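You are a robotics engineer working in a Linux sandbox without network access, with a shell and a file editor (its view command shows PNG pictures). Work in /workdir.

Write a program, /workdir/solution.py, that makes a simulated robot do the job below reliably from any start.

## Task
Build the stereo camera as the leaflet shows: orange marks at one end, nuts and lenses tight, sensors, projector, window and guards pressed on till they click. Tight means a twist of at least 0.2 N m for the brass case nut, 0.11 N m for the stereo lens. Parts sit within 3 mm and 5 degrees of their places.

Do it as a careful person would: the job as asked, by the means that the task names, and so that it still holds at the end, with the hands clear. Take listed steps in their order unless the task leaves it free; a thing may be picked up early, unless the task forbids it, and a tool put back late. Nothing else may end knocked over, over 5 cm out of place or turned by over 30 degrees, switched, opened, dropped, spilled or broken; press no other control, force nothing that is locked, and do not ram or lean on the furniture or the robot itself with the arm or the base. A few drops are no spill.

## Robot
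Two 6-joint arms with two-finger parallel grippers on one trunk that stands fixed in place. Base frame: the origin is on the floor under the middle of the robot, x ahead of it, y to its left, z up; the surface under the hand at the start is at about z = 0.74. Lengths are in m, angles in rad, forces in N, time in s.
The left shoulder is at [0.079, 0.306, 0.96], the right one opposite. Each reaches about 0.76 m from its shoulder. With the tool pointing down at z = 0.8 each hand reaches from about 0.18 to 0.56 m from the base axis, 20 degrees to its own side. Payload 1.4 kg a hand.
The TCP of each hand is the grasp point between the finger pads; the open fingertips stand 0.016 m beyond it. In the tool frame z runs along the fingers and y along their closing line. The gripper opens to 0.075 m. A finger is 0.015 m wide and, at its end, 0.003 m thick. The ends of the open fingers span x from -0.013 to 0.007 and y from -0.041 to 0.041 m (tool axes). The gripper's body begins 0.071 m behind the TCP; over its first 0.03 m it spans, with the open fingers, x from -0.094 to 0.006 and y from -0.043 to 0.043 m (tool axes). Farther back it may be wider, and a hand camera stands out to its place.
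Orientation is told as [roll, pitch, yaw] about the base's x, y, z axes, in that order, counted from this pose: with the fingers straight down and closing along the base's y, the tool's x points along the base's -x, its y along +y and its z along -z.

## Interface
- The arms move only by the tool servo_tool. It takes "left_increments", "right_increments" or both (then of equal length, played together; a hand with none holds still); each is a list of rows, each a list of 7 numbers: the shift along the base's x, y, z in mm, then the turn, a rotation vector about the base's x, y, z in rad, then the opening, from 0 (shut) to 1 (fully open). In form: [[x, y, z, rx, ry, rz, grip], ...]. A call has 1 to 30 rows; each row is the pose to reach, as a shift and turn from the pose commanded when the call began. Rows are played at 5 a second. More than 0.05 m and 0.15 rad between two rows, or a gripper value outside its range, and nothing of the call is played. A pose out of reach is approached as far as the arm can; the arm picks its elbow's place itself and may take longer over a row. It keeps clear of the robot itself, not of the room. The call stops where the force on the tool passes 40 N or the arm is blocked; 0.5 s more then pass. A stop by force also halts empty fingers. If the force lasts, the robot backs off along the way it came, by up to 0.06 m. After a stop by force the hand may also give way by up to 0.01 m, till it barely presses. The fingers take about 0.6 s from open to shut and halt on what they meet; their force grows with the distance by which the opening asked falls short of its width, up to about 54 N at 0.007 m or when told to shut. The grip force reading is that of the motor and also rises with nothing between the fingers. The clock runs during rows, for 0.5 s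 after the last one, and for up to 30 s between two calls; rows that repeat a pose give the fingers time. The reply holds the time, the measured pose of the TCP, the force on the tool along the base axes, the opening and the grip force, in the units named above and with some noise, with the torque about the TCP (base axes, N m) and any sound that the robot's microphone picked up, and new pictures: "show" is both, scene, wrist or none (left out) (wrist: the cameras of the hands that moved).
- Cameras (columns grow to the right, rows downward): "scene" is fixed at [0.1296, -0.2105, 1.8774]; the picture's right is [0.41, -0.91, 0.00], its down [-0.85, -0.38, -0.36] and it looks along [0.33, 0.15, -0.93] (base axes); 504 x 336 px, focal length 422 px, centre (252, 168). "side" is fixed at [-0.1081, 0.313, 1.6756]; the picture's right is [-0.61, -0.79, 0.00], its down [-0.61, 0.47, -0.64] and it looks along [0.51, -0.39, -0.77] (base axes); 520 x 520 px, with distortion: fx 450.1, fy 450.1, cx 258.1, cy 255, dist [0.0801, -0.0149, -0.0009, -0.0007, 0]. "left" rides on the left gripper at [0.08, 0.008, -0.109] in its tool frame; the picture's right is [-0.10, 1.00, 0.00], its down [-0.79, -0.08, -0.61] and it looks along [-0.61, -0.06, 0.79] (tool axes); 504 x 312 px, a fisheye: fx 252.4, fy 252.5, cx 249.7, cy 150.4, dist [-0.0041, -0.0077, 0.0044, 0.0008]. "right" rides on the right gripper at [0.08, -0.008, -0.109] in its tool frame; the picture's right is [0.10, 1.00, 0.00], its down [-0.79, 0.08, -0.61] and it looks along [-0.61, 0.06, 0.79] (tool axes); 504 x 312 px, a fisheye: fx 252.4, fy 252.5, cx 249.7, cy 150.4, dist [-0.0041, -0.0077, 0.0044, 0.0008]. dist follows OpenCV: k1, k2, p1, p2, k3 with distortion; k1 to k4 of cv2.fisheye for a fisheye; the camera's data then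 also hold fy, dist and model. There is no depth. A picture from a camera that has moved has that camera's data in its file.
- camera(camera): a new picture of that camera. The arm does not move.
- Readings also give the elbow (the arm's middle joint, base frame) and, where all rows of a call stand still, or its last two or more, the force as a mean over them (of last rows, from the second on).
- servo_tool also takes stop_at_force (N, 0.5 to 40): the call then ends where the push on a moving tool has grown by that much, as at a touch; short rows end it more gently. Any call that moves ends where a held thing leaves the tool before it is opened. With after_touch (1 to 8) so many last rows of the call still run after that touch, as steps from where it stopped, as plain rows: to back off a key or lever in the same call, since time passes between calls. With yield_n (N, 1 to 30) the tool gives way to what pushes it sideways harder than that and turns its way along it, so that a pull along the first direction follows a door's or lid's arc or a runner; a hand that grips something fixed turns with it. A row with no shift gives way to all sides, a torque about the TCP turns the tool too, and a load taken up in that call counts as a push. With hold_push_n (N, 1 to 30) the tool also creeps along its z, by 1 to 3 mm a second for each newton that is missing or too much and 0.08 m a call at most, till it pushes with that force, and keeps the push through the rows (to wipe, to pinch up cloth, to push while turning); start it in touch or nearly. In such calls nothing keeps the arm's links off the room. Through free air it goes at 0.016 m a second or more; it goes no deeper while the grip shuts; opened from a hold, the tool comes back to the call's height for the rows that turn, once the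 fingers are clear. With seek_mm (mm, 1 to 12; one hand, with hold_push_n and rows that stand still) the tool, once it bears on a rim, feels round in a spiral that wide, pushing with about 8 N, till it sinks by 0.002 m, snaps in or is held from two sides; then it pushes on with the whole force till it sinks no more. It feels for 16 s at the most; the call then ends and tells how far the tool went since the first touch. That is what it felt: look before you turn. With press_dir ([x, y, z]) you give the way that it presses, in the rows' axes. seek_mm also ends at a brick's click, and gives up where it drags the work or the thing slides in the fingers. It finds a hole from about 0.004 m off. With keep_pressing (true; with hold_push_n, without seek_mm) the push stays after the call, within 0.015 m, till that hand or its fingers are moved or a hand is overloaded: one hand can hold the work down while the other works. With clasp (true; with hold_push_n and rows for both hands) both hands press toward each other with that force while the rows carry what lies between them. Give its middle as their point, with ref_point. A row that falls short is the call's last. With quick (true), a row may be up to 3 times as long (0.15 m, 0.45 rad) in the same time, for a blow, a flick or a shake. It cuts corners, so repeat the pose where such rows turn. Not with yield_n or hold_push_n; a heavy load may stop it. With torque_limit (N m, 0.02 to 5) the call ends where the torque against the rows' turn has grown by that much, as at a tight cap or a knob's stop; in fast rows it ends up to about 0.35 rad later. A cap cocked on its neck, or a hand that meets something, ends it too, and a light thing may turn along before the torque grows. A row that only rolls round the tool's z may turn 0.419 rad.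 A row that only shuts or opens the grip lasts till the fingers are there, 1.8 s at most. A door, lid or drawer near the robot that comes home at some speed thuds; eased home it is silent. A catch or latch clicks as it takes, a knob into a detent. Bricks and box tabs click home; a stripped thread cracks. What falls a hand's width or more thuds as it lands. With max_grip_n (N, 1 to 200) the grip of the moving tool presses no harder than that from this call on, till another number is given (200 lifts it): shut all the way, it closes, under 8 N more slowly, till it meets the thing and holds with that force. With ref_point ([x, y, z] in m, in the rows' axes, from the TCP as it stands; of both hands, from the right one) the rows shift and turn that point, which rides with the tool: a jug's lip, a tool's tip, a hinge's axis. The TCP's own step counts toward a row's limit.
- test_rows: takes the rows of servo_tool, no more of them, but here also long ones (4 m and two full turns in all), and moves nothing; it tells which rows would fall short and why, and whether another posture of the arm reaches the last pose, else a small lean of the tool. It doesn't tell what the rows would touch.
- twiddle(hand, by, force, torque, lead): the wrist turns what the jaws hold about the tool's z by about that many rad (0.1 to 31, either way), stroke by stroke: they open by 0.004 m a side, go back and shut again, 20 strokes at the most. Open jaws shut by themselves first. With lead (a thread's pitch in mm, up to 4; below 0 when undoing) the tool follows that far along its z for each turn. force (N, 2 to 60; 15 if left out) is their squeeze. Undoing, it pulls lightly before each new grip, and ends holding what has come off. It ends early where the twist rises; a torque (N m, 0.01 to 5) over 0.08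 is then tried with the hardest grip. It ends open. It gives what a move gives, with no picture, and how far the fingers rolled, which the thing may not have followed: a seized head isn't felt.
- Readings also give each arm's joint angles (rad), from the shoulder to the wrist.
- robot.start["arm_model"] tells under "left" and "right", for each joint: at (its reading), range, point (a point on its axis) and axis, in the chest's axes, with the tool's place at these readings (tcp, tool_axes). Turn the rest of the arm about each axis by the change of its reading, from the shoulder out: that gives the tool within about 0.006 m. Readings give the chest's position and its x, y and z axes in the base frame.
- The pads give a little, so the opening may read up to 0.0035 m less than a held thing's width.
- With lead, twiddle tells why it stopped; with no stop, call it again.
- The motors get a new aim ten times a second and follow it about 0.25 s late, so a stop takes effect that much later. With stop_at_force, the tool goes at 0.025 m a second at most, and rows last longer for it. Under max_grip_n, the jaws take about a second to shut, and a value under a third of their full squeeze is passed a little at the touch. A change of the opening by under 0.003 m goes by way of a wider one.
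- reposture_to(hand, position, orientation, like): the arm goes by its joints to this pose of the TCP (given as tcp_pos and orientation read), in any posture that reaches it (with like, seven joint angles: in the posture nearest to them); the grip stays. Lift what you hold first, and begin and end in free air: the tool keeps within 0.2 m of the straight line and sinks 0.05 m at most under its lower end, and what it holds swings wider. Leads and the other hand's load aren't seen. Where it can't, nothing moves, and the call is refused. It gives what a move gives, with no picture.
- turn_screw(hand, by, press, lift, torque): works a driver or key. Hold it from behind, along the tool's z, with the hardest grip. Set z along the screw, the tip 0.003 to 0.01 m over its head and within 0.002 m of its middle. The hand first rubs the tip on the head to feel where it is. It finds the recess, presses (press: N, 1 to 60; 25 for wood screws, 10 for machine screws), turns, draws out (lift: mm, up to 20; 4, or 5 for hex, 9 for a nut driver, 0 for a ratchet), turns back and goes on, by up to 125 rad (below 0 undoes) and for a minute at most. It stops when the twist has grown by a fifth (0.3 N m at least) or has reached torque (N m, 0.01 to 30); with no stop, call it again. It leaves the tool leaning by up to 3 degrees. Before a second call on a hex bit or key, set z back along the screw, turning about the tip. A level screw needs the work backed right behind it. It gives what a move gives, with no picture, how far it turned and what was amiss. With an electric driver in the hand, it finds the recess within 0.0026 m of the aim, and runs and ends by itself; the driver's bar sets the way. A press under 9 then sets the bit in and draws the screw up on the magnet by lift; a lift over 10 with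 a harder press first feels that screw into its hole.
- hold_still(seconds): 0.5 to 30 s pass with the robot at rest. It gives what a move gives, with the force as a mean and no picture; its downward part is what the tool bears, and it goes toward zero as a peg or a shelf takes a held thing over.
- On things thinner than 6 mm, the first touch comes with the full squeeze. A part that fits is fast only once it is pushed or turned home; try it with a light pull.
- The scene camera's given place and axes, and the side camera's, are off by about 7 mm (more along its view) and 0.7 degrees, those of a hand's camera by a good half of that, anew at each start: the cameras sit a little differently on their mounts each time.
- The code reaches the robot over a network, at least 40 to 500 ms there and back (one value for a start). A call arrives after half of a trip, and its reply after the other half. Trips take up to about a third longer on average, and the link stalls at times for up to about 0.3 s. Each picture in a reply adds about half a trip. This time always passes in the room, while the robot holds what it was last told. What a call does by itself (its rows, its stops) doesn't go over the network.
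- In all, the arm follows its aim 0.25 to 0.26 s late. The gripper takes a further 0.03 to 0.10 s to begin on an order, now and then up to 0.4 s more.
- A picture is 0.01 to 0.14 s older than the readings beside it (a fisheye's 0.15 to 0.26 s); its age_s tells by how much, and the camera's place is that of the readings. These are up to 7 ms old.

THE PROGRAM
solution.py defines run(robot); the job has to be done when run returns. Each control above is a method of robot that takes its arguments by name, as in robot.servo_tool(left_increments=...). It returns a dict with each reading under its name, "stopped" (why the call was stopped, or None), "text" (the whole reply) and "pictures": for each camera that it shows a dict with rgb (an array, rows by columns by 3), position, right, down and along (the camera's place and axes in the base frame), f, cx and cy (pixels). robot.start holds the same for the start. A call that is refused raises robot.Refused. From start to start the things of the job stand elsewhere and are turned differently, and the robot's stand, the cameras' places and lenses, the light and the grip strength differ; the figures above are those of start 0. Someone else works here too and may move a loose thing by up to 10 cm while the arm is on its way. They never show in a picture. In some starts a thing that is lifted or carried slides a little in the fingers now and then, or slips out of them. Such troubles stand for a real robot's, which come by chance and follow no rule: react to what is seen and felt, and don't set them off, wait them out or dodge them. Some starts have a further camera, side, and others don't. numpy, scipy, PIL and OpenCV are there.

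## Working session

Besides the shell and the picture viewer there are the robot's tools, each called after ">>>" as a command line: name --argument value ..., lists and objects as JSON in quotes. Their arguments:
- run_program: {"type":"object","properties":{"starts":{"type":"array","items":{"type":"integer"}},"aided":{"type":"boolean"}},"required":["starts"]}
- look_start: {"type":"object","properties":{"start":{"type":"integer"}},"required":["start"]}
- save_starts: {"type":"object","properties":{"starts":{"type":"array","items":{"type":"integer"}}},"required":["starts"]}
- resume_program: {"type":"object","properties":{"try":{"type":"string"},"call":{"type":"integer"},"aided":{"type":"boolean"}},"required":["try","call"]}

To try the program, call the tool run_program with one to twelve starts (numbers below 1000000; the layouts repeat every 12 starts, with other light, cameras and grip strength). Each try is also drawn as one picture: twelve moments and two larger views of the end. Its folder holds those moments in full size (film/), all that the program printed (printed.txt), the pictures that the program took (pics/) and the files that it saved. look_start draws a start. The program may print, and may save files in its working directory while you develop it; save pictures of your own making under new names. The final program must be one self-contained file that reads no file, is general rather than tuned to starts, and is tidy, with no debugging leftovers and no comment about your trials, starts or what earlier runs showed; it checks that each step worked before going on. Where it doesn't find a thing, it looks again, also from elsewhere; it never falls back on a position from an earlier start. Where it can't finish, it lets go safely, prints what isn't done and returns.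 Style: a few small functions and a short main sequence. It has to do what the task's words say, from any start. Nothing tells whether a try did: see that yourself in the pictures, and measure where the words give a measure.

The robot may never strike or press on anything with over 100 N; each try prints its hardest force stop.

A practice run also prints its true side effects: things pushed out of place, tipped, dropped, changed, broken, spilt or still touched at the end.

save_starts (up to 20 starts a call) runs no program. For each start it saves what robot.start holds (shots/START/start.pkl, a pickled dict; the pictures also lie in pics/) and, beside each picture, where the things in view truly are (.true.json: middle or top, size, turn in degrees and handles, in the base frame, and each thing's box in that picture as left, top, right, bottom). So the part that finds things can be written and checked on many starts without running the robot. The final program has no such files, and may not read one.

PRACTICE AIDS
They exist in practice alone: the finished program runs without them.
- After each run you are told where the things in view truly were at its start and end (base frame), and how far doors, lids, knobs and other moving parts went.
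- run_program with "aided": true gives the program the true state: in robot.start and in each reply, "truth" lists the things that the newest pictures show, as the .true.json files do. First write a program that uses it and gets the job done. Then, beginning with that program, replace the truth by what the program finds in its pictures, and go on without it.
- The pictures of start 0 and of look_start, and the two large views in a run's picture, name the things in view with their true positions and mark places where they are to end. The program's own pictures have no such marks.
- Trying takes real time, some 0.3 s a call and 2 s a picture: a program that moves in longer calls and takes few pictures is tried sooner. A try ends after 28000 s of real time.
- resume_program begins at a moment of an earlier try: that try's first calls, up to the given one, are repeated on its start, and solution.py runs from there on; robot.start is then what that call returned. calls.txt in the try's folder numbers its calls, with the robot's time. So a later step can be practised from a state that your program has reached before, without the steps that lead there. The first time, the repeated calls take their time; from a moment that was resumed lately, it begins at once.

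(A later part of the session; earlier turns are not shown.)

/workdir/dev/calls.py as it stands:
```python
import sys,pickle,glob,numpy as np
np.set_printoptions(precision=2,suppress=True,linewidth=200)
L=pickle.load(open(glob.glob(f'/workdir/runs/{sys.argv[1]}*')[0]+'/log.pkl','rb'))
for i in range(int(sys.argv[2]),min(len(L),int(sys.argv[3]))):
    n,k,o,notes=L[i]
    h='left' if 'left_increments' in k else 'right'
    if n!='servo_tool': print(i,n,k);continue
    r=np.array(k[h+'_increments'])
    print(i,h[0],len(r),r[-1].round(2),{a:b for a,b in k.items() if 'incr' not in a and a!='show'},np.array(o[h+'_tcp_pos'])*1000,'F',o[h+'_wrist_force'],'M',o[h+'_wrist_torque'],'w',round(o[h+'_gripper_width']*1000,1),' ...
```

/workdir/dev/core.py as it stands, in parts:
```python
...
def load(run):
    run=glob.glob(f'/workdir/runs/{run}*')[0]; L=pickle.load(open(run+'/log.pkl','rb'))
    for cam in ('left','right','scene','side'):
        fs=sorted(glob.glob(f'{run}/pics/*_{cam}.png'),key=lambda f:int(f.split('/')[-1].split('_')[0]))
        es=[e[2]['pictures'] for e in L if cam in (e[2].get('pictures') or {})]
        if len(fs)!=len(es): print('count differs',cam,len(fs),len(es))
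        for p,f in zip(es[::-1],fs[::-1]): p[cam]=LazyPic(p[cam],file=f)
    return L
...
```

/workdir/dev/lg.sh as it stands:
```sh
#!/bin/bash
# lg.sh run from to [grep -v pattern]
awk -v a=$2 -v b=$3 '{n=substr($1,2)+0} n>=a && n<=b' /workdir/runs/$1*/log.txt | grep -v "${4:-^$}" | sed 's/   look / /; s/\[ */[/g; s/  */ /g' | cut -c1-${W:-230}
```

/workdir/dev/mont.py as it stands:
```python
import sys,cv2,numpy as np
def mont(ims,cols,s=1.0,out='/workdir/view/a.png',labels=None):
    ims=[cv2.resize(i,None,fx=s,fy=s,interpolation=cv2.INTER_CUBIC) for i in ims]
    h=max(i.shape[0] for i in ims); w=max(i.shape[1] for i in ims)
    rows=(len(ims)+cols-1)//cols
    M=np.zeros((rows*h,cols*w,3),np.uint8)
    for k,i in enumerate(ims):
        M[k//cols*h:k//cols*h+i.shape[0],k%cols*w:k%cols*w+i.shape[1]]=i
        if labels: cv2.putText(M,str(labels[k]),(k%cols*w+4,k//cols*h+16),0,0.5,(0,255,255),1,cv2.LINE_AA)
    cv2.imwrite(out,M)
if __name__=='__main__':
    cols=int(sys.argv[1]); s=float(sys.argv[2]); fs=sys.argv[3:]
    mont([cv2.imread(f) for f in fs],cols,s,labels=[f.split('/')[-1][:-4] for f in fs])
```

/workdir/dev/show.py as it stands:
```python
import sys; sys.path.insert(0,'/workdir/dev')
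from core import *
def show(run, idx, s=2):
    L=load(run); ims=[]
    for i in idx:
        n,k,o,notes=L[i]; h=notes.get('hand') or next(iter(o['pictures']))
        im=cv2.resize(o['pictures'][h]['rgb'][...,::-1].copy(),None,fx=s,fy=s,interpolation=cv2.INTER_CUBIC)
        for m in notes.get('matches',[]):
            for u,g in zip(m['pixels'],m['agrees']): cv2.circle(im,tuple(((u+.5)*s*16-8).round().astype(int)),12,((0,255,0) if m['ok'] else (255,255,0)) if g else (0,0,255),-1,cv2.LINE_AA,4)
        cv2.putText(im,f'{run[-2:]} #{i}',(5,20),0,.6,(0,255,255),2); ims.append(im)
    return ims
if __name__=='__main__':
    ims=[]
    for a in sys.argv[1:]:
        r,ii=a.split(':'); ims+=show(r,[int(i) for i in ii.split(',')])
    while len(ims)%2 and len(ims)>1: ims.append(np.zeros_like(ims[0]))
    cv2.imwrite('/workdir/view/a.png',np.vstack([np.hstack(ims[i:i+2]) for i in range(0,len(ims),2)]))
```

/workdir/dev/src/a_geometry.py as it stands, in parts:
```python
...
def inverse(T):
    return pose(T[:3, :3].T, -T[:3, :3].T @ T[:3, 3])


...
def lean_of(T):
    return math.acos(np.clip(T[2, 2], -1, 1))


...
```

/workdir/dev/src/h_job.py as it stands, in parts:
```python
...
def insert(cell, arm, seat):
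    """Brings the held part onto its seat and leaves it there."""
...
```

```bash
cd /workdir; python dev/show.py 018_start61:38,40,691,700; grep -n calibrate runs/018_start6*/log.txt runs/018_start7*/log.txt | awk '{print $1,$4,$5,$6}' | sed 's/runs.018_//; s/.log.txt//' | tr '\n' ';'
```

```text
start60:1:#0 left True 0.99;start60:2:#1 right True 0.93;start61:1:#0 left True 0.99;start61:2:#1 right True 0.93;start62:1:#0 right True 0.9;start62:2:#1 left True 0.91;start63:1:#0 right True 0.96;start63:2:#1 left True 0.9;start64:1:#0 left True 0.95;start64:2:#1 right True 0.99;start65:1:#0 right True 0.94;start65:2:#1 left True 0.88;start66:1:#0 left True 1.0;start66:2:#1 right True 0.96;start67:1:#0 right True 0.97;start67:2:#1 left True 0.99;start68:1:#0 left True 0.99;start68:2:#1 right True 0.94;start69:1:#0 right True 0.9;start69:2:#1 left True 0.95;start70:1:#0 left True 1.0;start70:2:#1 right True 0.97;start71:1:#0 left True 0.9;start71:2:#1 right True 0.87;
```

View /workdir/view/a.png

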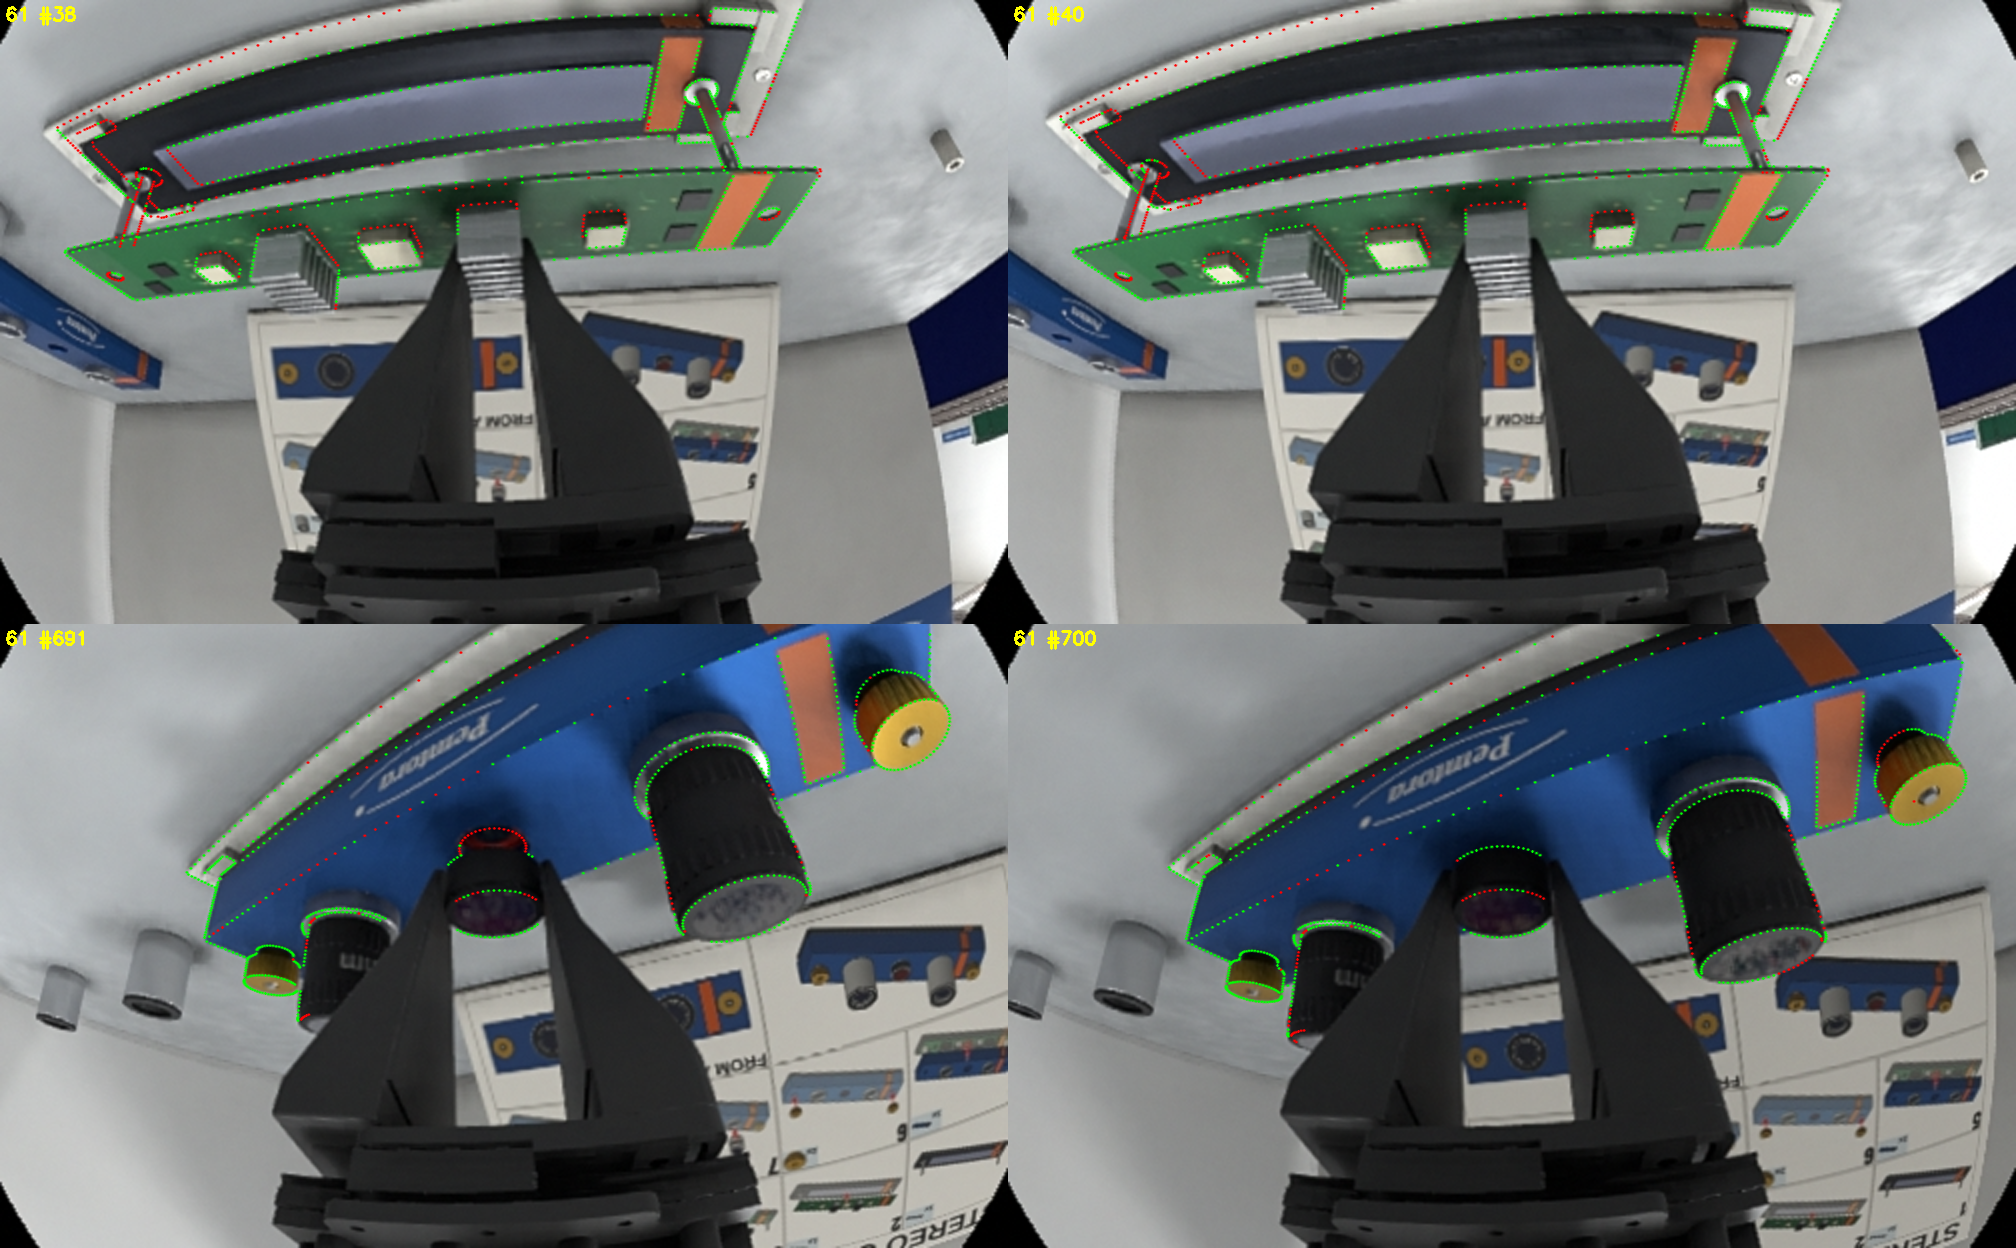

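```bash
cd /workdir; W=170 dev/lg.sh 018_start61 605 660 | head -50; python dev/calls.py 018_start61 628 646
```

```text
#610 1607s pick_up l(0.359 -0.111 0.762 y-50 t22) lag[-1.3 -1.1 -7.1] F[-1.7 2.3 0.9] Mz-0.01 w43.6 window B[207.9 -148.8 0.6 y96.0 t0.1]T[208 -148 0 y74 t0] pla89/77 she
#613 1612s pick_up l(0.359 -0.112 0.799 y-50 t21) lag[0.3 -2.1 3.7] F[0.1 0.1 -0.9] Mz-0.02 w26.6 window B[206.8 -149.9 38.3 y-24.1 t2.4]T[207 -149 37 y73 t0] pla86/87 sh
#613 1612s picked l(0.359 -0.112 0.799 y-50 t21) lag[0.3 -2.1 3.7] F[0.1 0.1 -0.9] Mz-0.02 w26.6 window B[206.8 -149.9 38.3 y-24.1 t2.4]T[207 -149 37 y73 t0]
#614 1618s insert l(0.491 0.102 0.848 y-25 t25) lag[0.7 1.5 -6. ] F[0.8 -0.7 1.4] Mz0.03 w26.6 window B[2.6 -0.1 87.4 y0.4 t0.7]T[3 -1 86 y97 t3] pla100/88 she79/237 len9
#616 1622s try_entry l(0.491 0.102 0.815 y-25 t25) lag[0.5 1.3 -6.1] F[-0.3 0.3 0.7] Mz0.00 w26.6 window B[1.7 -0.4 54.7 y0.5 t0.3]T[2 -1 53 y97 t3] pla97/99 she79/236 le
#622 1631s try_entry l(0.487 0.106 0.805 y-26 t23) lag[-4.1 2.3 -11.5] F[-1.8 0.4 1.7] Mz-0.01 w26.6 window B[-2.7 -4.8 44.5 y-0.1 t1.4]T[-3 -5 44 y97 t2] pla92/102 she85
#623 1634s try_entry l(0.488 0.108 0.805 y-19 t23) lag[-1.3 -0.6 -9.6] F[0.5 -0.1 1.8] Mz0.02 w26.6 window B[-5.3 -2.8 44.7 y6.8 t1.2]T[-5 -2 44 y104 t2] pla88/102 she89/
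#624 1636s try_entry l(0.491 0.104 0.803 y-33 t23) lag[-2.1 -0.9 -7.2] F[-3. 1.3 1.1] Mz0.05 w26.6 window B[0.1 -1.3 42.6 y-6.8 t1.5]T[0 -1 42 y90 t1] pla94/96 she88/224 
#624 1636s entry True [0. 0.]
#625 1639s push_home l(0.490 0.105 0.802 y-32 t25) lag[-12.3 5.1 -20.2] F[2.3 -0.5 3.7] Mz0.01 w26.6 window B[-0.4 -1.7 42.1 y-6.8 t0.2]T[0 -1 40 y90 t3] pla97/99 she86/2
#626 1641s push_home l(0.490 0.105 0.802 y-32 t25) lag[-20.7 9.1 -31. ] F[-2.9 0.9 6.7] Mz0.04 w26.6 window B[-0.5 -1.8 42.3 y-6.7 t0.4]T[0 -1 40 y90 t3] pla96/98 she88/2
#627 1644s push_home l(0.490 0.104 0.802 y-32 t25) lag[-31.8 15.5 -44.8] F[-1.6 0. 9.9] Mz0.04 w26.6 window B[-0.5 -2.1 42.3 y-6.7 t0.2]T[0 -1 40 y90 t3] pla96/97 she86/2
#628 1647s push_home l(0.490 0.104 0.802 y-32 t25) lag[-44.6 20.6 -58. ] F[-0.2 -0.1 13.4] Mz0.06 w26.6 window B[-0.5 -2.0 42.4 y-6.7 t0.2]T[0 -1 40 y90 t3] pla95/96 she8
#629 1650s push_home l(0.490 0.105 0.802 y-32 t25) lag[-57.1 25.8 -70.1] F[-0.1 -0.1 17.1] Mz0.07 w26.6 window B[-0.7 -2.3 42.3 y-6.8 t0.3]T[0 -1 40 y90 t3] pla98/100 she
#630 1653s home False 
#632 1656s try_entry l(0.493 0.106 0.808 y-25 t25) lag[-0.3 -1.9 0.4] F[1.2 -0.8 -0.4] Mz-0.02 w26.6 window B[-2.2 0.8 48.1 y0.3 t0.6]T[-2 2 46 y97 t3] pla89/92 she79/236
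#636 1663s try_entry l(0.490 0.104 0.802 y-26 t25) lag[-4.8 1.3 -10.1] F[1.1 -1.2 1.8] Mz-0.03 w26.6 window B[-0.8 -2.5 42.8 y0.1 t0.6]T[0 -1 41 y97 t3] pla85/92 she89/24
#637 1665s try_entry l(0.490 0.104 0.802 y-19 t25) lag[-2.3 -0.2 -8.3] F[-1.9 1.4 1.4] Mz0.00 w26.6 window B[-0.9 -2.5 42.9 y6.4 t0.7]T[0 -1 41 y103 t3] pla84/94 she88/25
#638 1668s try_entry l(0.491 0.104 0.802 y-32 t24) lag[-1.8 -1. -7.9] F[3.7 -1.5 0.5] Mz0.06 w26.6 window B[-0.9 -2.1 42.6 y-6.5 t1.1]T[0 -1 41 y90 t2] pla94/95 she88/225
#639 1671s try_entry l(0.490 0.103 0.802 y-19 t24) lag[0.1 0.4 -7.8] F[-1.2 0.1 1.3] Mz-0.03 w26.6 window B[-0.8 -2.4 42.7 y6.5 t1.2]T[0 -1 41 y103 t2] pla85/95 she89/261
#640 1673s try_entry l(0.490 0.104 0.802 y-26 t24) lag[-0. -1.9 -7.8] F[-2.6 2.2 1.8] Mz0.05 w26.6 window B[-0.9 -2.2 42.6 y0.2 t1.4]T[0 -1 41 y97 t2] pla88/95 she90/250 
#640 1673s entry True [0. 0.]
#641 1676s push_home l(0.490 0.104 0.802 y-25 t25) lag[-12.4 4.4 -21.2] F[3.9 -2.5 5.9] Mz0.02 w26.6 window B[-0.8 -2.3 42.6 y0.3 t0.5]T[0 -1 40 y97 t3] pla85/92 she91/25
#642 1678s push_home l(0.490 0.104 0.802 y-25 t25) lag[-20.8 9. -31.9] F[1.6 -0.3 8.1] Mz0.04 w26.6 window B[-0.8 -2.3 42.6 y0.3 t0.3]T[0 -1 40 y97 t3] pla84/91 she88/246
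#643 1681s push_home l(0.490 0.104 0.802 y-25 t25) lag[-32.7 14.4 -45.8] F[-0.5 0.5 10.1] Mz0.03 w26.6 window B[-0.9 -2.4 42.7 y0.3 t0.3]T[0 -1 40 y97 t3] pla82/89 she87/
#644 1684s push_home l(0.490 0.104 0.802 y-25 t25) lag[-45.3 20.2 -58.8] F[1.8 -1. 14.6] Mz0.03 w26.6 window B[-0.8 -2.4 42.6 y0.3 t0.4]T[0 -1 40 y97 t3] pla86/93 she87/2
#645 1686s push_home l(0.490 0.104 0.802 y-25 t25) lag[-58.4 25.8 -71.2] F[-0.2 -0.3 17.7] Mz0.04 w26.6 window B[-0.8 -2.5 42.8 y0.3 t0.4]T[0 -1 40 y97 t3] pla89/96 she88
#646 1690s home False 
#648 1692s try_entry l(0.492 0.103 0.808 y-25 t25) lag[0.7 -0.8 -1. ] F[0.7 -1. -0.2] Mz-0.01 w26.6 window B[-0.1 -0.7 49.4 y0.3 t0.4]T[1 1 47 y97 t3] pla86/89 she79/237 
#649 1696s try_entry l(0.490 0.104 0.802 y-25 t25) lag[-5.2 2.6 -10.2] F[1.5 -0.9 1.4] Mz-0.02 w26.6 window B[-0.9 -3.2 43.0 y0.4 t0.7]T[0 -1 41 y97 t3] pla88/95 she88/24
#650 1698s try_entry l(0.490 0.104 0.802 y-19 t25) lag[-2.6 1.4 -8.8] F[-2. 1.6 2.1] Mz-0.05 w26.6 window B[-1.0 -2.8 43.1 y6.7 t1.3]T[0 -1 41 y103 t3] pla82/92 she87/258
#651 1701s try_entry l(0.490 0.104 0.802 y-32 t24) lag[-1.7 -0.8 -8.6] F[-3.7 1.8 0.6] Mz0.05 w26.6 window B[-1.2 -3.1 43.2 y-6.4 t0.8]T[0 -1 41 y90 t2] pla85/87 she88/22
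#652 1704s try_entry l(0.490 0.103 0.802 y-19 t24) lag[0.4 1.2 -8.2] F[0.2 0.4 3.4] Mz-0.08 w26.6 window B[-1.0 -2.8 43.0 y6.9 t1.7]T[0 0 41 y103 t2] pla80/90 she91/267 l
#653 1706s try_entry l(0.490 0.104 0.802 y-25 t24) lag[0.2 -1.1 -8.6] F[-0.1 0.8 2. ] Mz0.05 w26.6 window B[-1.2 -2.7 42.8 y0.5 t1.6]T[0 -1 41 y97 t2] pla81/87 she90/251 
#653 1706s entry False [0. 0.]
#655 1709s try_entry l(0.492 0.103 0.808 y-25 t25) lag[1.3 -0.6 -1. ] F[1.2 -0.6 -0.3] Mz0.01 w26.6 window B[0.3 -1.2 49.2 y0.3 t0.1]T[1 1 47 y97 t3] pla83/86 she83/245 l
#659 1716s try_entry l(0.492 0.102 0.804 y-26 t25) lag[-5.6 2.4 -12.1] F[-1.7 0.7 1.1] Mz0.01 w26.6 window B[1.2 -1.4 45.0 y-0.2 t0.5]T[2 1 43 y96 t3] pla85/88 she84/243 
#660 1719s try_entry l(0.491 0.101 0.804 y-19 t25) lag[-3.4 2.7 -10.6] F[2.7 -1.6 3.1] Mz0.00 w26.6 window B[1.5 -2.0 45.0 y6.3 t1.3]T[2 0 43 y103 t3] pla81/88 she83/249 
628 l 6 [-13.     5.04 -14.19   0.02   0.05  -0.     0.  ] {} [516.8  79.4 802.9] F [-0.2, -0.1, 13.4] M [0.2, -0.02, 0.06] w 26.6 g 51.7  
629 l 6 [-13.3    5.86 -13.48   0.02   0.05   0.     0.  ] {} [516.   80.1 801.6] F [-0.1, -0.1, 17.1] M [0.22, -0.01, 0.07] w 26.6 g 52.0  
630 l 9 [ 55.88 -25.29  68.15  -0.1   -0.22  -0.     0.  ] {} [518.3  79.8 808.3] F [-8.6, 3.0, -0.6] M [0.0, -0.15, 0.09] w 26.6 g 52.1  
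631 l 2 [ 5.8  -2.84 18.6  -0.02 -0.02  0.12  0.  ] {} [516.9  81.5 811.8] F [-0.5, 0.3, -2.4] M [-0.05, 0.01, -0.07] w 26.6 g 52.0  
632 l 4 [-0.36 -0.91 -5.15  0.   -0.   -0.    0.  ] {} [520.5  78.7 812.7] F [1.2, -0.8, -0.4] M [-0.02, 0.0, -0.02] w 26.6 g 51.4  
633 l 2 [-0.89 -1.7   0.1   0.   -0.   -0.    0.  ] {} [517.7  76.7 810.5] F [-1.1, 1.4, 0.6] M [0.0, 0.06, -0.04] w 26.6 g 52.6  
634 l 2 [ 0.83 -0.12  0.67  0.   -0.   -0.    0.  ] {} [517.7  76.8 810.9] F [0.3, 0.0, 0.1] M [-0.01, 0.0, 0.02] w 26.6 g 52.3  
635 l 2 [ 0.87 -0.21  0.56  0.   -0.    0.    0.  ] {} [519.4  76.1 813.4] F [0.1, 0.9, -1.3] M [-0.05, -0.04, -0.02] w 26.6 g 52.0  
636 l 8 [ -8.5    3.69 -17.73   0.02   0.04   0.     0.  ] {} [517.3  77.2 806.8] F [1.1, -1.2, 1.8] M [0.03, 0.02, -0.03] w 26.6 g 52.0  
637 l 4 [ 2.64 -1.87  1.94 -0.01 -0.    0.12  0.  ] {} [517.5  76.8 806.9] F [-1.9, 1.4, 1.4] M [-0.06, -0.04, 0.0] w 26.6 g 51.4  
638 l 6 [ 1.59  1.23  0.18  0.01 -0.01 -0.24  0.  ] {} [518.6  78.8 806.7] F [3.7, -1.5, 0.5] M [0.03, -0.06, 0.06] w 26.6 g 52.1  
639 l 7 [ 1.33 -1.03 -0.14 -0.01  0.01  0.24  0.  ] {} [518.   76.4 806.4] F [-1.2, 0.1, 1.3] M [0.02, 0.01, -0.03] w 26.6 g 52.7  
640 l 5 [ 0.59 -1.14 -0.25  0.   -0.   -0.12  0.  ] {} [518.7  77.6 806.2] F [-2.6, 2.2, 1.8] M [0.04, 0.01, 0.05] w 26.6 g 52.0  
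641 l 6 [-12.58   7.51 -13.86   0.01   0.04   0.01   0.  ] {} [518.5  78.8 805.7] F [3.9, -2.5, 5.9] M [0.13, 0.0, 0.02] w 26.6 g 52.1  
642 l 5 [ -8.73   4.89 -11.69   0.02   0.04   0.     0.  ] {} [518.2  79.  804.7] F [1.6, -0.3, 8.1] M [0.15, 0.04, 0.04] w 26.6 g 51.6  
643 l 6 [-12.43   5.45 -14.94   0.02   0.05   0.     0.  ] {} [517.6  79.1 803.7] F [-0.5, 0.5, 10.1] M [0.21, 0.02, 0.03] w 26.6 g 52.1  
644 l 6 [-13.15   5.7  -14.18   0.02   0.05   0.     0.  ] {} [517.1  79.  802.5] F [1.8, -1.0, 14.6] M [0.27, 0.03, 0.03] w 26.6 g 52.3  
645 l 6 [-13.48   5.7  -13.3    0.02   0.05   0.     0.  ] {} [516.7  79.1 801.6] F [-0.2, -0.3, 17.7] M [0.28, 0.0, 0.04] w 26.6 g 51.9  
```

```bash
cd /workdir; W=190 dev/lg.sh 018_start68 318 362 | head -40; W=190 dev/lg.sh 018_start68 455 495 | grep -v scan_long | head -40
```

```text
#320 780s scan_long l(0.381 0.305 0.821 y0 t22) lag[-1.3 -2.1 -2.3] F[-0.6 -0.2 1.4] Mz0.00 w39.5 nut B[-427.2 -98.2 0.3 y100.2 t0.0]T[-427 -98 0 y3 t0] pla82/117 she84/118 nut78/51 nut67/62
#321 783s pick_up l(0.383 0.302 0.786 y-0 t22) lag[-3.1 -0.8 -1.9] F[0.2 0.6 1.3] Mz-0.01 w39.5 nut B[-427.2 -98.2 0.3 y100.2 t0.0]T[-410 -162 0 y-15 t0] nut!9/9 nut!8/8
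#321 783s forget nut B[-427.2 -98.2 0.3 y100.2 t0.0]T[-410 -162 0 y-15 t0] pick_up
#321 783s <#321 the nut is no longer where it lay>
#322 786s scan_long l(0.501 0.201 0.953 y-22 t12) lag[-1.7 -0.9 -2.5] F[-2.1 0.5 -0.6] Mz0.03 w74.7 pla90/178 she90/427 win78/57 nut84/62
#323 792s scan_long l(0.450 0.143 0.921 y69 t-8) lag[1. -2.7 -1.3] F[-2.6 0.1 -0.2] Mz-0.06 w74.7 
#323 792s admit nut B[-408.7 -162.8 0.3 y91.1 t0.0]T[-410 -162 0 y-15 t0] [0.321, 0.284]
#323 792s PICK nut B[-408.7 -162.8 0.3 y91.1 t0.0]T[-410 -162 0 y-15 t0] right merit 0.80 grip x0
#326 804s scan_long r(0.323 0.272 0.825 y70 t43) lag[-2.5 1.9 -7.2] F[-0.7 -1.5 0.2] Mz-0.01 w39.2 nut B[-409.2 -161.9 0.3 y96.5 t0.0]T[-410 -162 0 y-15 t0] nut99/106
#327 806s pick_up r(0.318 0.277 0.792 y76 t43) lag[-0.2 -0. -8.1] F[0. -1.4 -0.1] Mz-0.03 w39.2 nut B[-409.5 -162.0 0.3 y95.5 t0.0]T[-410 -162 0 y-15 t0] nut99/112
#333 813s pick_up r(0.319 0.275 0.757 y75 t43) lag[0.4 1.7 -4. ] F[-1.9 -3. 1.2] Mz-0.02 w39.2 nut B[-409.9 -162.0 0.3 y94.7 t0.0]T[-410 -162 0 y-15 t0] nut89/100
#336 817s pick_up r(0.320 0.275 0.793 y74 t42) lag[0.8 3.2 7.2] F[-0.3 0.3 -1.5] Mz0.00 w22.7 nut B[-407.4 -161.9 34.8 y64.9 t0.8]T[-407 -162 34 y-15 t1] nut*97/65
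#336 817s picked r(0.320 0.275 0.793 y74 t42) lag[0.8 3.2 7.2] F[-0.3 0.3 -1.5] Mz0.00 w22.7 nut B[-407.4 -161.9 34.8 y64.9 t0.8]T[-407 -162 34 y-15 t1]
#337 824s insert r(0.467 -0.244 0.845 y9 t43) lag[0.7 0.1 -1.7] F[-1.7 0.2 0. ] Mz-0.03 w22.7 nut B[115.0 -0.3 86.8 y-0.3 t0.6]T[114 -1 86 y-80 t0] pla67/120 she88/430 nut*93/62
#339 826s try_entry r(0.469 -0.244 0.825 y9 t43) lag[-0.7 -0.8 -2.2] F[0.5 0.7 0. ] Mz-0.02 w22.7 nut B[115.0 2.0 66.5 y-0.2 t0.1]T[114 0 66 y-80 t0] pla66/150 she85/393 nut*97/65
#347 835s try_entry r(0.466 -0.245 0.819 y9 t43) lag[-12.2 -0.7 -13.9] F[-0.4 -0.2 3.6] Mz0.02 w22.7 nut B[116.6 -0.8 60.3 y0.0 t0.0]T[116 -2 60 y-80 t0] pla65/156 she81/363 nut*88/59
#348 837s try_entry r(0.466 -0.245 0.819 y16 t43) lag[-8.7 -0.6 -11.7] F[-2.2 0.2 2. ] Mz-0.06 w22.7 nut B[114.9 -1.5 60.4 y6.6 t0.1]T[115 -3 60 y-73 t1] pla70/179 she84/371 nut*94/62
#349 839s try_entry r(0.467 -0.244 0.819 y3 t43) lag[-9.1 -2.1 -11.5] F[-1.3 -0.5 1.1] Mz0.01 w22.7 nut B[115.8 -0.1 60.2 y-6.3 t0.3]T[115 -2 60 y-86 t0] pla65/126 she79/308 nut*89/59
#350 841s try_entry r(0.468 -0.246 0.818 y15 t43) lag[-10.1 -0.2 -11. ] F[-0.4 0.1 0.6] Mz-0.04 w22.7 nut B[115.9 0.8 59.5 y6.3 t0.2]T[116 -1 59 y-74 t1] pla73/183 she84/387 nut*93/62
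#351 842s try_entry r(0.468 -0.245 0.818 y9 t44) lag[-11. -1.9 -10.6] F[2.4 0.1 0.5] Mz0.06 w22.7 nut B[116.3 1.3 59.1 y0.2 t0.3]T[116 -1 58 y-80 t1] pla65/167 she83/378 nut*94/64
#351 842s entry False [0. 0.]
#353 845s try_entry r(0.467 -0.245 0.823 y9 t43) lag[1.3 0.3 -0.6] F[-0.4 0.3 0.2] Mz-0.02 w22.7 nut B[116.1 -0.1 64.9 y-0.1 t0.0]T[115 -2 64 y-80 t1] pla64/175 she84/389 nut*93/62
#354 847s try_entry r(0.466 -0.245 0.819 y9 t43) lag[-13. -0.8 -13.7] F[0. 0.2 3.1] Mz-0.01 w22.7 nut B[116.2 -0.8 60.2 y-0.1 t0.4]T[115 -3 60 y-80 t0] pla63/177 she85/386 nut*90/60
#355 849s try_entry r(0.466 -0.246 0.819 y16 t43) lag[-9.7 -0.5 -11.8] F[-1.2 0.8 1.4] Mz-0.06 w22.7 nut B[116.0 -1.2 60.2 y6.5 t0.3]T[116 -3 60 y-73 t0] pla66/199 she85/374 nut*91/61
#356 851s try_entry r(0.467 -0.244 0.819 y2 t43) lag[-9.6 -2.3 -11.6] F[-1.8 -0.5 2.3] Mz0.07 w22.7 nut B[116.3 -0.2 60.2 y-6.6 t0.4]T[116 -2 60 y-86 t0] pla!54/118 she86/313 nut*90/60
#357 853s try_entry r(0.467 -0.246 0.819 y15 t43) lag[-10. -0. -11.8] F[-1.9 0.3 0.9] Mz-0.07 w22.7 nut B[116.5 0.1 60.2 y6.0 t0.7]T[116 -2 60 y-74 t1] pla67/204 she85/371 nut*94/63
#358 855s try_entry r(0.468 -0.245 0.818 y9 t43) lag[-10.5 -1.7 -11.2] F[0.2 0.2 1.7] Mz0.08 w22.7 nut B[116.4 0.6 59.6 y0.1 t0.6]T[116 -1 59 y-80 t0] pla65/186 she84/372 nut*94/63
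#358 855s entry False [0. 0.]
#360 857s try_entry r(0.467 -0.245 0.825 y9 t43) lag[0.7 0.4 -2.4] F[0.2 -0.5 0.5] Mz0.01 w22.7 nut B[116.3 0.2 66.5 y-0.1 t0.2]T[116 -2 66 y-80 t0] pla62/173 she88/398 nut*96/64
#455 1000s try_entry r(0.467 -0.243 0.819 y2 t43) lag[-9.7 -2.6 -11.8] F[-0.5 -1. 1.7] Mz0.06 w22.7 nut B[114.8 0.6 60.1 y-6.7 t0.7]T[114 -2 60 y-87 t1] pla56/120 she87/345 nut*91/61
#456 1002s try_entry r(0.468 -0.244 0.819 y16 t43) lag[-9.7 -0.9 -11.6] F[-2.6 -0.2 3.5] Mz-0.04 w22.7 nut B[114.3 0.8 60.1 y6.5 t0.6]T[114 -2 60 y-73 t0] pla70/189 she83/361 nut*90/60
#457 1004s try_entry r(0.468 -0.245 0.818 y9 t43) lag[-10.1 -2.1 -11.1] F[0.7 -0.6 0.6] Mz0.06 w22.7 nut B[116.3 1.3 59.4 y0.1 t0.4]T[116 -1 59 y-80 t0] pla64/165 she87/380 nut*94/63
#457 1004s entry False [-1. 1.]
#457 1004s <#457 the nut doesn't go onto its seat>
#457 1004s SET DOWN [0.472, -0.327] -105
#459 1010s set_down r(0.466 -0.327 0.779 y-5 t43) lag[-0.3 -0.3 -3.7] F[0.5 -0.1 1. ] Mz0.02 w22.7 nut B[200.1 0.0 20.4 y-13.9 t0.1]T[199 -2 20 y-94 t1] pla71/139 she82/116 gua97/73 len59/19
#463 1016s set_down r(0.455 -0.327 0.809 y-5 t41) lag[1.6 -0.5 0.2] F[-0.3 -0.5 -1.2] Mz0.01 w39.9 nut B[200.2 -11.7 0.1 y-14.5 t0.0]T[199 -13 0 y-94 t0] pla74/160 she87/240 gua94/155 win84/
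#463 1016s PICK nut B[200.2 -11.7 0.1 y-14.5 t0.0]T[199 -13 0 y-94 t0] right merit 0.85 grip x0
#465 1021s pick_up r(0.460 -0.326 0.790 y-5 t22) lag[-1.9 -0.2 -5.8] F[0.3 1.2 0.7] Mz0.03 w39.9 nut B[200.2 -12.2 0.1 y-14.6 t0.0]T[199 -13 0 y-94 t0] pla71/154 she93/282 gua86/144 win78/53
#470 1027s pick_up r(0.455 -0.327 0.759 y-5 t21) lag[1.3 -0.3 -3.1] F[-2. 0.2 -0.1] Mz0.02 w39.9 nut B[200.2 -12.1 0.1 y-14.6 t0.0]T[199 -13 0 y-94 t0] pla66/120 she85/194 gua92/107 len69/29
#473 1031s pick_up r(0.456 -0.327 0.799 y-6 t21) lag[3.1 0. 2. ] F[0.4 -0.1 -1.6] Mz0.03 w23.0 nut B[200.5 -14.8 38.6 y-15.0 t1.0]T[199 -16 38 y-95 t1] pla75/166 she94/296 gua83/176 win84/49
#473 1031s picked r(0.456 -0.327 0.799 y-6 t21) lag[3.1 0. 2. ] F[0.4 -0.1 -1.6] Mz0.03 w23.0 nut B[200.5 -14.8 38.6 y-15.0 t1.0]T[199 -16 38 y-95 t1]
#474 1034s insert r(0.471 -0.245 0.847 y9 t22) lag[0.6 0.3 -1.5] F[-3.3 -0.8 -0.4] Mz-0.01 w23.0 nut B[117.1 0.4 86.7 y-0.5 t0.1]T[116 -1 86 y-80 t0] pla85/214 she90/511 nut*100/69
#476 1036s try_entry r(0.472 -0.245 0.827 y9 t22) lag[-0.5 1.2 -3.3] F[0.3 -0.8 0.1] Mz-0.01 w23.0 nut B[116.9 1.6 67.0 y-0.3 t0.2]T[116 0 67 y-80 t1] pla75/199 she89/481 nut*100/68
#479 1041s try_entry r(0.469 -0.244 0.820 y9 t22) lag[-7.3 0.1 -9.2] F[0.5 0.4 1.3] Mz0.01 w23.0 nut B[116.0 -2.4 59.9 y0.1 t0.6]T[115 -4 60 y-79 t0] pla72/184 she88/448 nut*100/69
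#480 1042s try_entry r(0.469 -0.243 0.820 y16 t21) lag[-5.1 1.1 -7.6] F[-2.5 1.1 1.8] Mz-0.10 w23.0 nut B[115.0 -1.9 59.8 y7.0 t0.8]T[115 -3 60 y-73 t1] pla79/203 she86/454 nut*100/68
#481 1044s try_entry r(0.470 -0.243 0.820 y3 t21) lag[-4.9 -1.4 -7.7] F[-2.4 -1.5 1.2] Mz0.04 w23.0 nut B[115.5 -0.6 59.9 y-6.2 t0.8]T[115 -2 60 y-86 t0] pla77/185 she87/428 nut*100/69
#482 1047s try_entry r(0.472 -0.244 0.819 y16 t22) lag[-6.4 0.5 -6.7] F[-1.2 0. 0.6] Mz-0.05 w23.0 nut B[115.6 0.7 58.6 y6.7 t0.7]T[115 -1 59 y-73 t1] pla81/209 she86/456 nut*100/69
#483 1048s try_entry r(0.472 -0.244 0.819 y10 t22) lag[-6.6 -1.3 -6.3] F[-0.3 0. 0.6] Mz0.04 w23.0 nut B[115.8 1.0 58.4 y0.4 t0.7]T[115 0 58 y-79 t0] pla76/197 she89/454 nut*99/68
#483 1048s entry False [0. 0.]
#485 1051s try_entry r(0.471 -0.244 0.826 y9 t22) lag[-0. 0.3 -2. ] F[0.6 -1.3 -0.4] Mz0.00 w23.0 nut B[116.4 0.7 65.6 y0.0 t0.2]T[116 -1 66 y-79 t0] pla75/202 she88/471 nut*100/67
#488 1055s try_entry r(0.467 -0.245 0.820 y9 t22) lag[-6.4 -0.1 -9.1] F[-1.3 -0.1 2.2] Mz0.05 w23.0 nut B[117.1 -3.4 59.8 y0.0 t0.6]T[116 -5 60 y-79 t0] pla70/180 she88/442 nut*99/68
#489 1057s try_entry r(0.468 -0.244 0.820 y16 t22) lag[-4. 0.9 -7.5] F[-2. -0.1 0.9] Mz-0.07 w23.0 nut B[115.8 -2.6 59.7 y6.6 t0.6]T[115 -4 60 y-73 t1] pla80/206 she87/455 nut*100/69
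#490 1059s try_entry r(0.470 -0.243 0.820 y3 t21) lag[-3.9 -1.5 -7.4] F[-2.1 -0.3 1.5] Mz0.03 w23.0 nut B[115.3 -0.7 59.6 y-6.8 t0.7]T[114 -2 60 y-86 t0] pla77/185 she88/462 nut*100/69
#491 1061s try_entry r(0.471 -0.243 0.820 y16 t21) lag[-3.9 -1.3 -7.7] F[-3.2 -0.8 0.1] Mz0.02 w23.0 nut B[114.8 -0.5 59.9 y6.5 t0.8]T[115 -2 60 y-73 t0] pla83/216 she87/458 nut*100/69
#492 1062s try_entry r(0.471 -0.244 0.820 y9 t22) lag[-3.9 -1.1 -7.1] F[0.6 -0.4 1. ] Mz0.03 w23.0 nut B[115.8 0.0 59.3 y0.1 t0.6]T[116 -1 59 y-79 t0] pla78/204 she89/459 nut*99/67
#492 1062s entry False [0. 0.]
#494 1065s try_entry r(0.470 -0.244 0.825 y9 t22) lag[0.7 0.1 -1.4] F[0.9 0. -0.2] Mz0.00 w23.0 nut B[115.9 -0.2 65.0 y-0.1 t0.2]T[116 -2 65 y-80 t0] pla73/196 she90/481 nut*100/64
#495 1067s try_entry r(0.468 -0.245 0.820 y9 t22) lag[-6.6 -0.2 -8.6] F[-1.6 0.1 2.5] Mz-0.03 w23.0 nut B[116.9 -2.3 59.6 y-0.1 t0.6]T[116 -4 60 y-80 t0] pla75/193 she88/449 nut*97/67
```

```bash
cd /workdir; cat > dev/t31.py <<'EOF'
import sys; sys.path.insert(0,'/workdir/dev')
from core import *
for s in range(60,72):
    L=pickle.load(open(f'/workdir/runs/018_start{s}/log.pkl','rb'))
    last=[e[3]['things'] for e in L if 'things' in e[3]][-1]
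    P=[T for k,T,p in last if k=='plate'][0]
    out=[]
    for k,T,p in last:
        if p in ('plate','board','shell'):
            l=inverse(P)@T; out.append(f"{k[:3]}[{l[0,3]*1e3:.1f} {l[1,3]*1e3:.1f} {l[2,3]*1e3:.1f} t{math.degrees(lean_of(l)):.1f}]")
    print(s,' '.join(out))
L=pickle.load(open(f'/workdir/runs/018_start68/log.pkl','rb'))
t=[e[2]['truth'] for e in L if e[2].get('truth')][-1]
for x in t[:4]: print(x)
EOF
python dev/t31.py; python dev/show.py 018_start68:339,347,476,200
```

```text
60 
61 she[0.0 -0.5 13.8 t0.1] boa[0.2 -0.5 17.0 t0.2] gua[-62.6 0.2 44.7 t0.6] gua[62.0 0.1 44.6 t0.2] len[-62.0 -0.1 47.4 t0.5] len[61.7 -0.7 46.5 t0.3] pro[0.1 -0.3 19.3 t1.1] win[-0.1 -0.3 39.9 t0.6] sen[-62.0 -0.6 19.2 t0.3] sen[62.0 -0.1 19.4 t0.1] nut[-116.7 -0.2 44.4 t0.5] nut[116.0 -0.2 44.7 t0.5] spa[-115.6 -0.5 19.8 t0.9] spa[116.8 0.1 19.4 t1.4]
62 she[0.5 -1.1 14.2 t0.1] boa[0.0 -0.6 16.9 t0.1] len[-61.9 -1.1 47.8 t0.9] pro[0.1 -0.5 19.0 t0.2] sen[62.0 -0.4 19.2 t0.2] sen[-61.9 -0.5 19.1 t0.3] nut[-115.6 -0.6 45.1 t0.3] nut[116.6 -0.6 45.2 t0.4] spa[-115.4 -0.5 19.2 t1.0] spa[116.4 0.1 19.2 t1.5]
63 she[-0.4 -0.5 13.9 t0.1] boa[-0.3 -0.7 16.9 t0.2] pro[-0.2 -0.5 19.0 t0.8] sen[-62.4 -0.6 19.2 t0.1] sen[61.7 -0.6 19.3 t0.2] nut[-116.8 0.3 44.2 t0.9] nut[115.0 0.0 43.2 t0.7] spa[-116.4 -0.2 18.7 t0.6] spa[116.1 0.2 19.7 t1.2]
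64 she[-0.3 -0.4 13.9 t0.0] boa[-0.3 -0.4 17.0 t0.2] pro[-0.3 -0.1 19.0 t0.8] sen[-62.4 -0.1 19.3 t0.1] sen[61.6 -0.4 19.2 t0.1] nut[-116.0 -0.3 44.7 t0.8] nut[115.2 0.1 43.2 t0.7] spa[-116.4 -0.6 19.7 t1.0] spa[116.4 -0.4 19.4 t0.3]
65 she[0.0 -0.3 13.8 t0.0] boa[-0.1 0.0 16.9 t0.1] gua[-62.7 0.3 44.5 t0.3] gua[61.6 0.5 44.2 t0.2] len[-62.2 -0.1 47.4 t0.4] len[62.1 -0.5 47.2 t0.7] pro[0.0 0.1 19.0 t0.7] win[0.1 -0.5 40.1 t0.4] sen[-62.2 0.3 19.3 t0.3] sen[61.9 0.0 19.2 t0.2] nut[-116.5 0.1 44.4 t0.4] nut[116.1 -0.1 44.7 t0.6] spa[-116.8 0.1 18.8 t0.3] spa[115.2 0.7 18.9 t1.9]
66 she[-0.3 0.2 14.1 t0.1] boa[0.0 -0.5 17.0 t0.5] pro[0.0 -0.5 19.1 t0.9] sen[-62.1 -0.6 19.3 t0.3] sen[61.9 -0.5 19.3 t0.2] nut[-116.0 -0.6 44.8 t0.9] spa[-116.2 -0.4 19.1 t1.6] spa[115.8 -0.6 19.4 t1.0]
67 boa[-0.0 -0.3 16.9 t0.0] pro[-0.1 -0.1 19.0 t0.9] sen[61.7 -0.1 19.2 t0.1] sen[-62.0 -0.3 19.0 t0.3] spa[-115.4 0.9 19.4 t1.1] spa[118.0 1.9 17.8 t1.5]
68 she[0.2 -0.1 13.9 t0.2] boa[0.5 -0.6 17.0 t0.1] gua[61.6 0.9 44.5 t0.2] gua[-62.4 0.3 44.6 t0.5] len[-62.3 -0.1 47.9 t0.7] len[62.0 0.1 47.4 t0.1] pro[0.4 -0.3 19.0 t0.8] win[-0.0 -0.0 39.9 t0.2] sen[62.5 -0.5 19.4 t0.3] sen[-61.5 -0.4 19.1 t0.2] nut[-115.9 -0.1 44.8 t0.2] nut[116.6 -0.3 44.9 t0.4] spa[-115.5 0.3 18.8 t1.5] spa[116.4 0.1 19.7 t1.3]
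69 she[0.1 -0.8 14.0 t0.1] boa[0.1 -0.4 17.0 t0.0] pro[0.0 -0.3 19.1 t0.4] sen[-61.9 -0.5 19.1 t0.4] sen[62.2 -0.2 19.0 t0.3] nut[-116.9 -0.4 44.5 t0.4] nut[115.4 -0.3 43.5 t0.7] spa[-116.3 0.6 18.9 t0.7] spa[116.9 0.7 18.4 t0.5]
70 she[0.5 -0.7 14.0 t0.0] boa[0.1 -0.4 17.0 t0.2] len[-61.5 -0.8 47.9 t0.7] pro[-0.2 -0.0 19.0 t1.1] sen[-62.2 -0.2 19.3 t0.6] sen[61.6 -0.6 19.4 t0.4] nut[-115.1 -0.6 45.2 t0.9] nut[116.8 -0.0 44.9 t0.8] spa[-115.9 0.4 19.1 t1.8] spa[115.6 0.9 18.7 t0.9]
71 she[-0.3 -0.8 13.8 t0.1] boa[0.1 -0.4 17.0 t0.0] gua[-63.3 -0.0 44.3 t0.5] gua[61.3 -0.3 44.3 t0.3] len[-62.8 -0.6 47.4 t0.2] len[61.7 -0.6 47.5 t0.8] pro[0.2 -0.1 19.0 t0.8] win[-0.6 -0.7 39.7 t0.2] sen[-61.9 -0.4 19.1 t0.2] sen[62.1 0.1 19.2 t0.3] nut[-116.5 -0.1 44.4 t0.8] nut[116.1 -0.2 44.7 t0.5] spa[-116.0 -0.1 18.6 t0.7] spa[115.9 -0.5 19.3 t2.1]
{'name': 'main circuit board', 'centre': [0.474, -0.121, 0.766], 'size': [0.25, 0.044, 0.018], 'yaw': -90.0, 'tilt': 0, 'foot_top_z': [0.757, 0.775]}
{'name': 'white spacer', 'centre': [0.474, -0.237, 0.769], 'size': [0.014, 0.014, 0.021], 'yaw': 56.0, 'tilt': 0, 'foot_top_z': [0.759, 0.78]}
{'name': 'white spacer', 'centre': [0.474, -0.005, 0.769], 'size': [0.014, 0.014, 0.021], 'yaw': 113.0, 'tilt': 0, 'foot_top_z': [0.759, 0.78]}
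{'name': 'camera shell', 'centre': [0.474, -0.12, 0.773], 'size': [0.264, 0.056, 0.038], 'yaw': -90.0, 'tilt': 0, 'foot_top_z': [0.754, 0.792]}
```

```bash
cd /workdir; grep -l seek_mm dev/*.py dev/src_v*/*.py runs/*/solution.py 2>/dev/null | head; grep -h "felt\|seek\|since the first touch" runs/*/log.txt runs/*/printed.txt 2>/dev/null | cut -c1-260 | head -20; ls runs | head -60 | tr '\n' ' '
```

```text
002_start7 003_start0 005_start2 006_start26 007_start26 008_start7 009_start1 010_start1 010_start6 011_start1 012_start1 013_start1 014_start1 015_start1 016_start36 016_start37 016_start38 016_start39 016_start40 016_start41 016_start42 016_start43 016_start44 016_start45 016_start46 016_start47 017_start48 017_start49 017_start50 017_start55 018_start60 018_start61 018_start62 018_start63 018_start64 018_start65 018_start66 018_start67 018_start68 018_start69 018_start70 018_start71 
```

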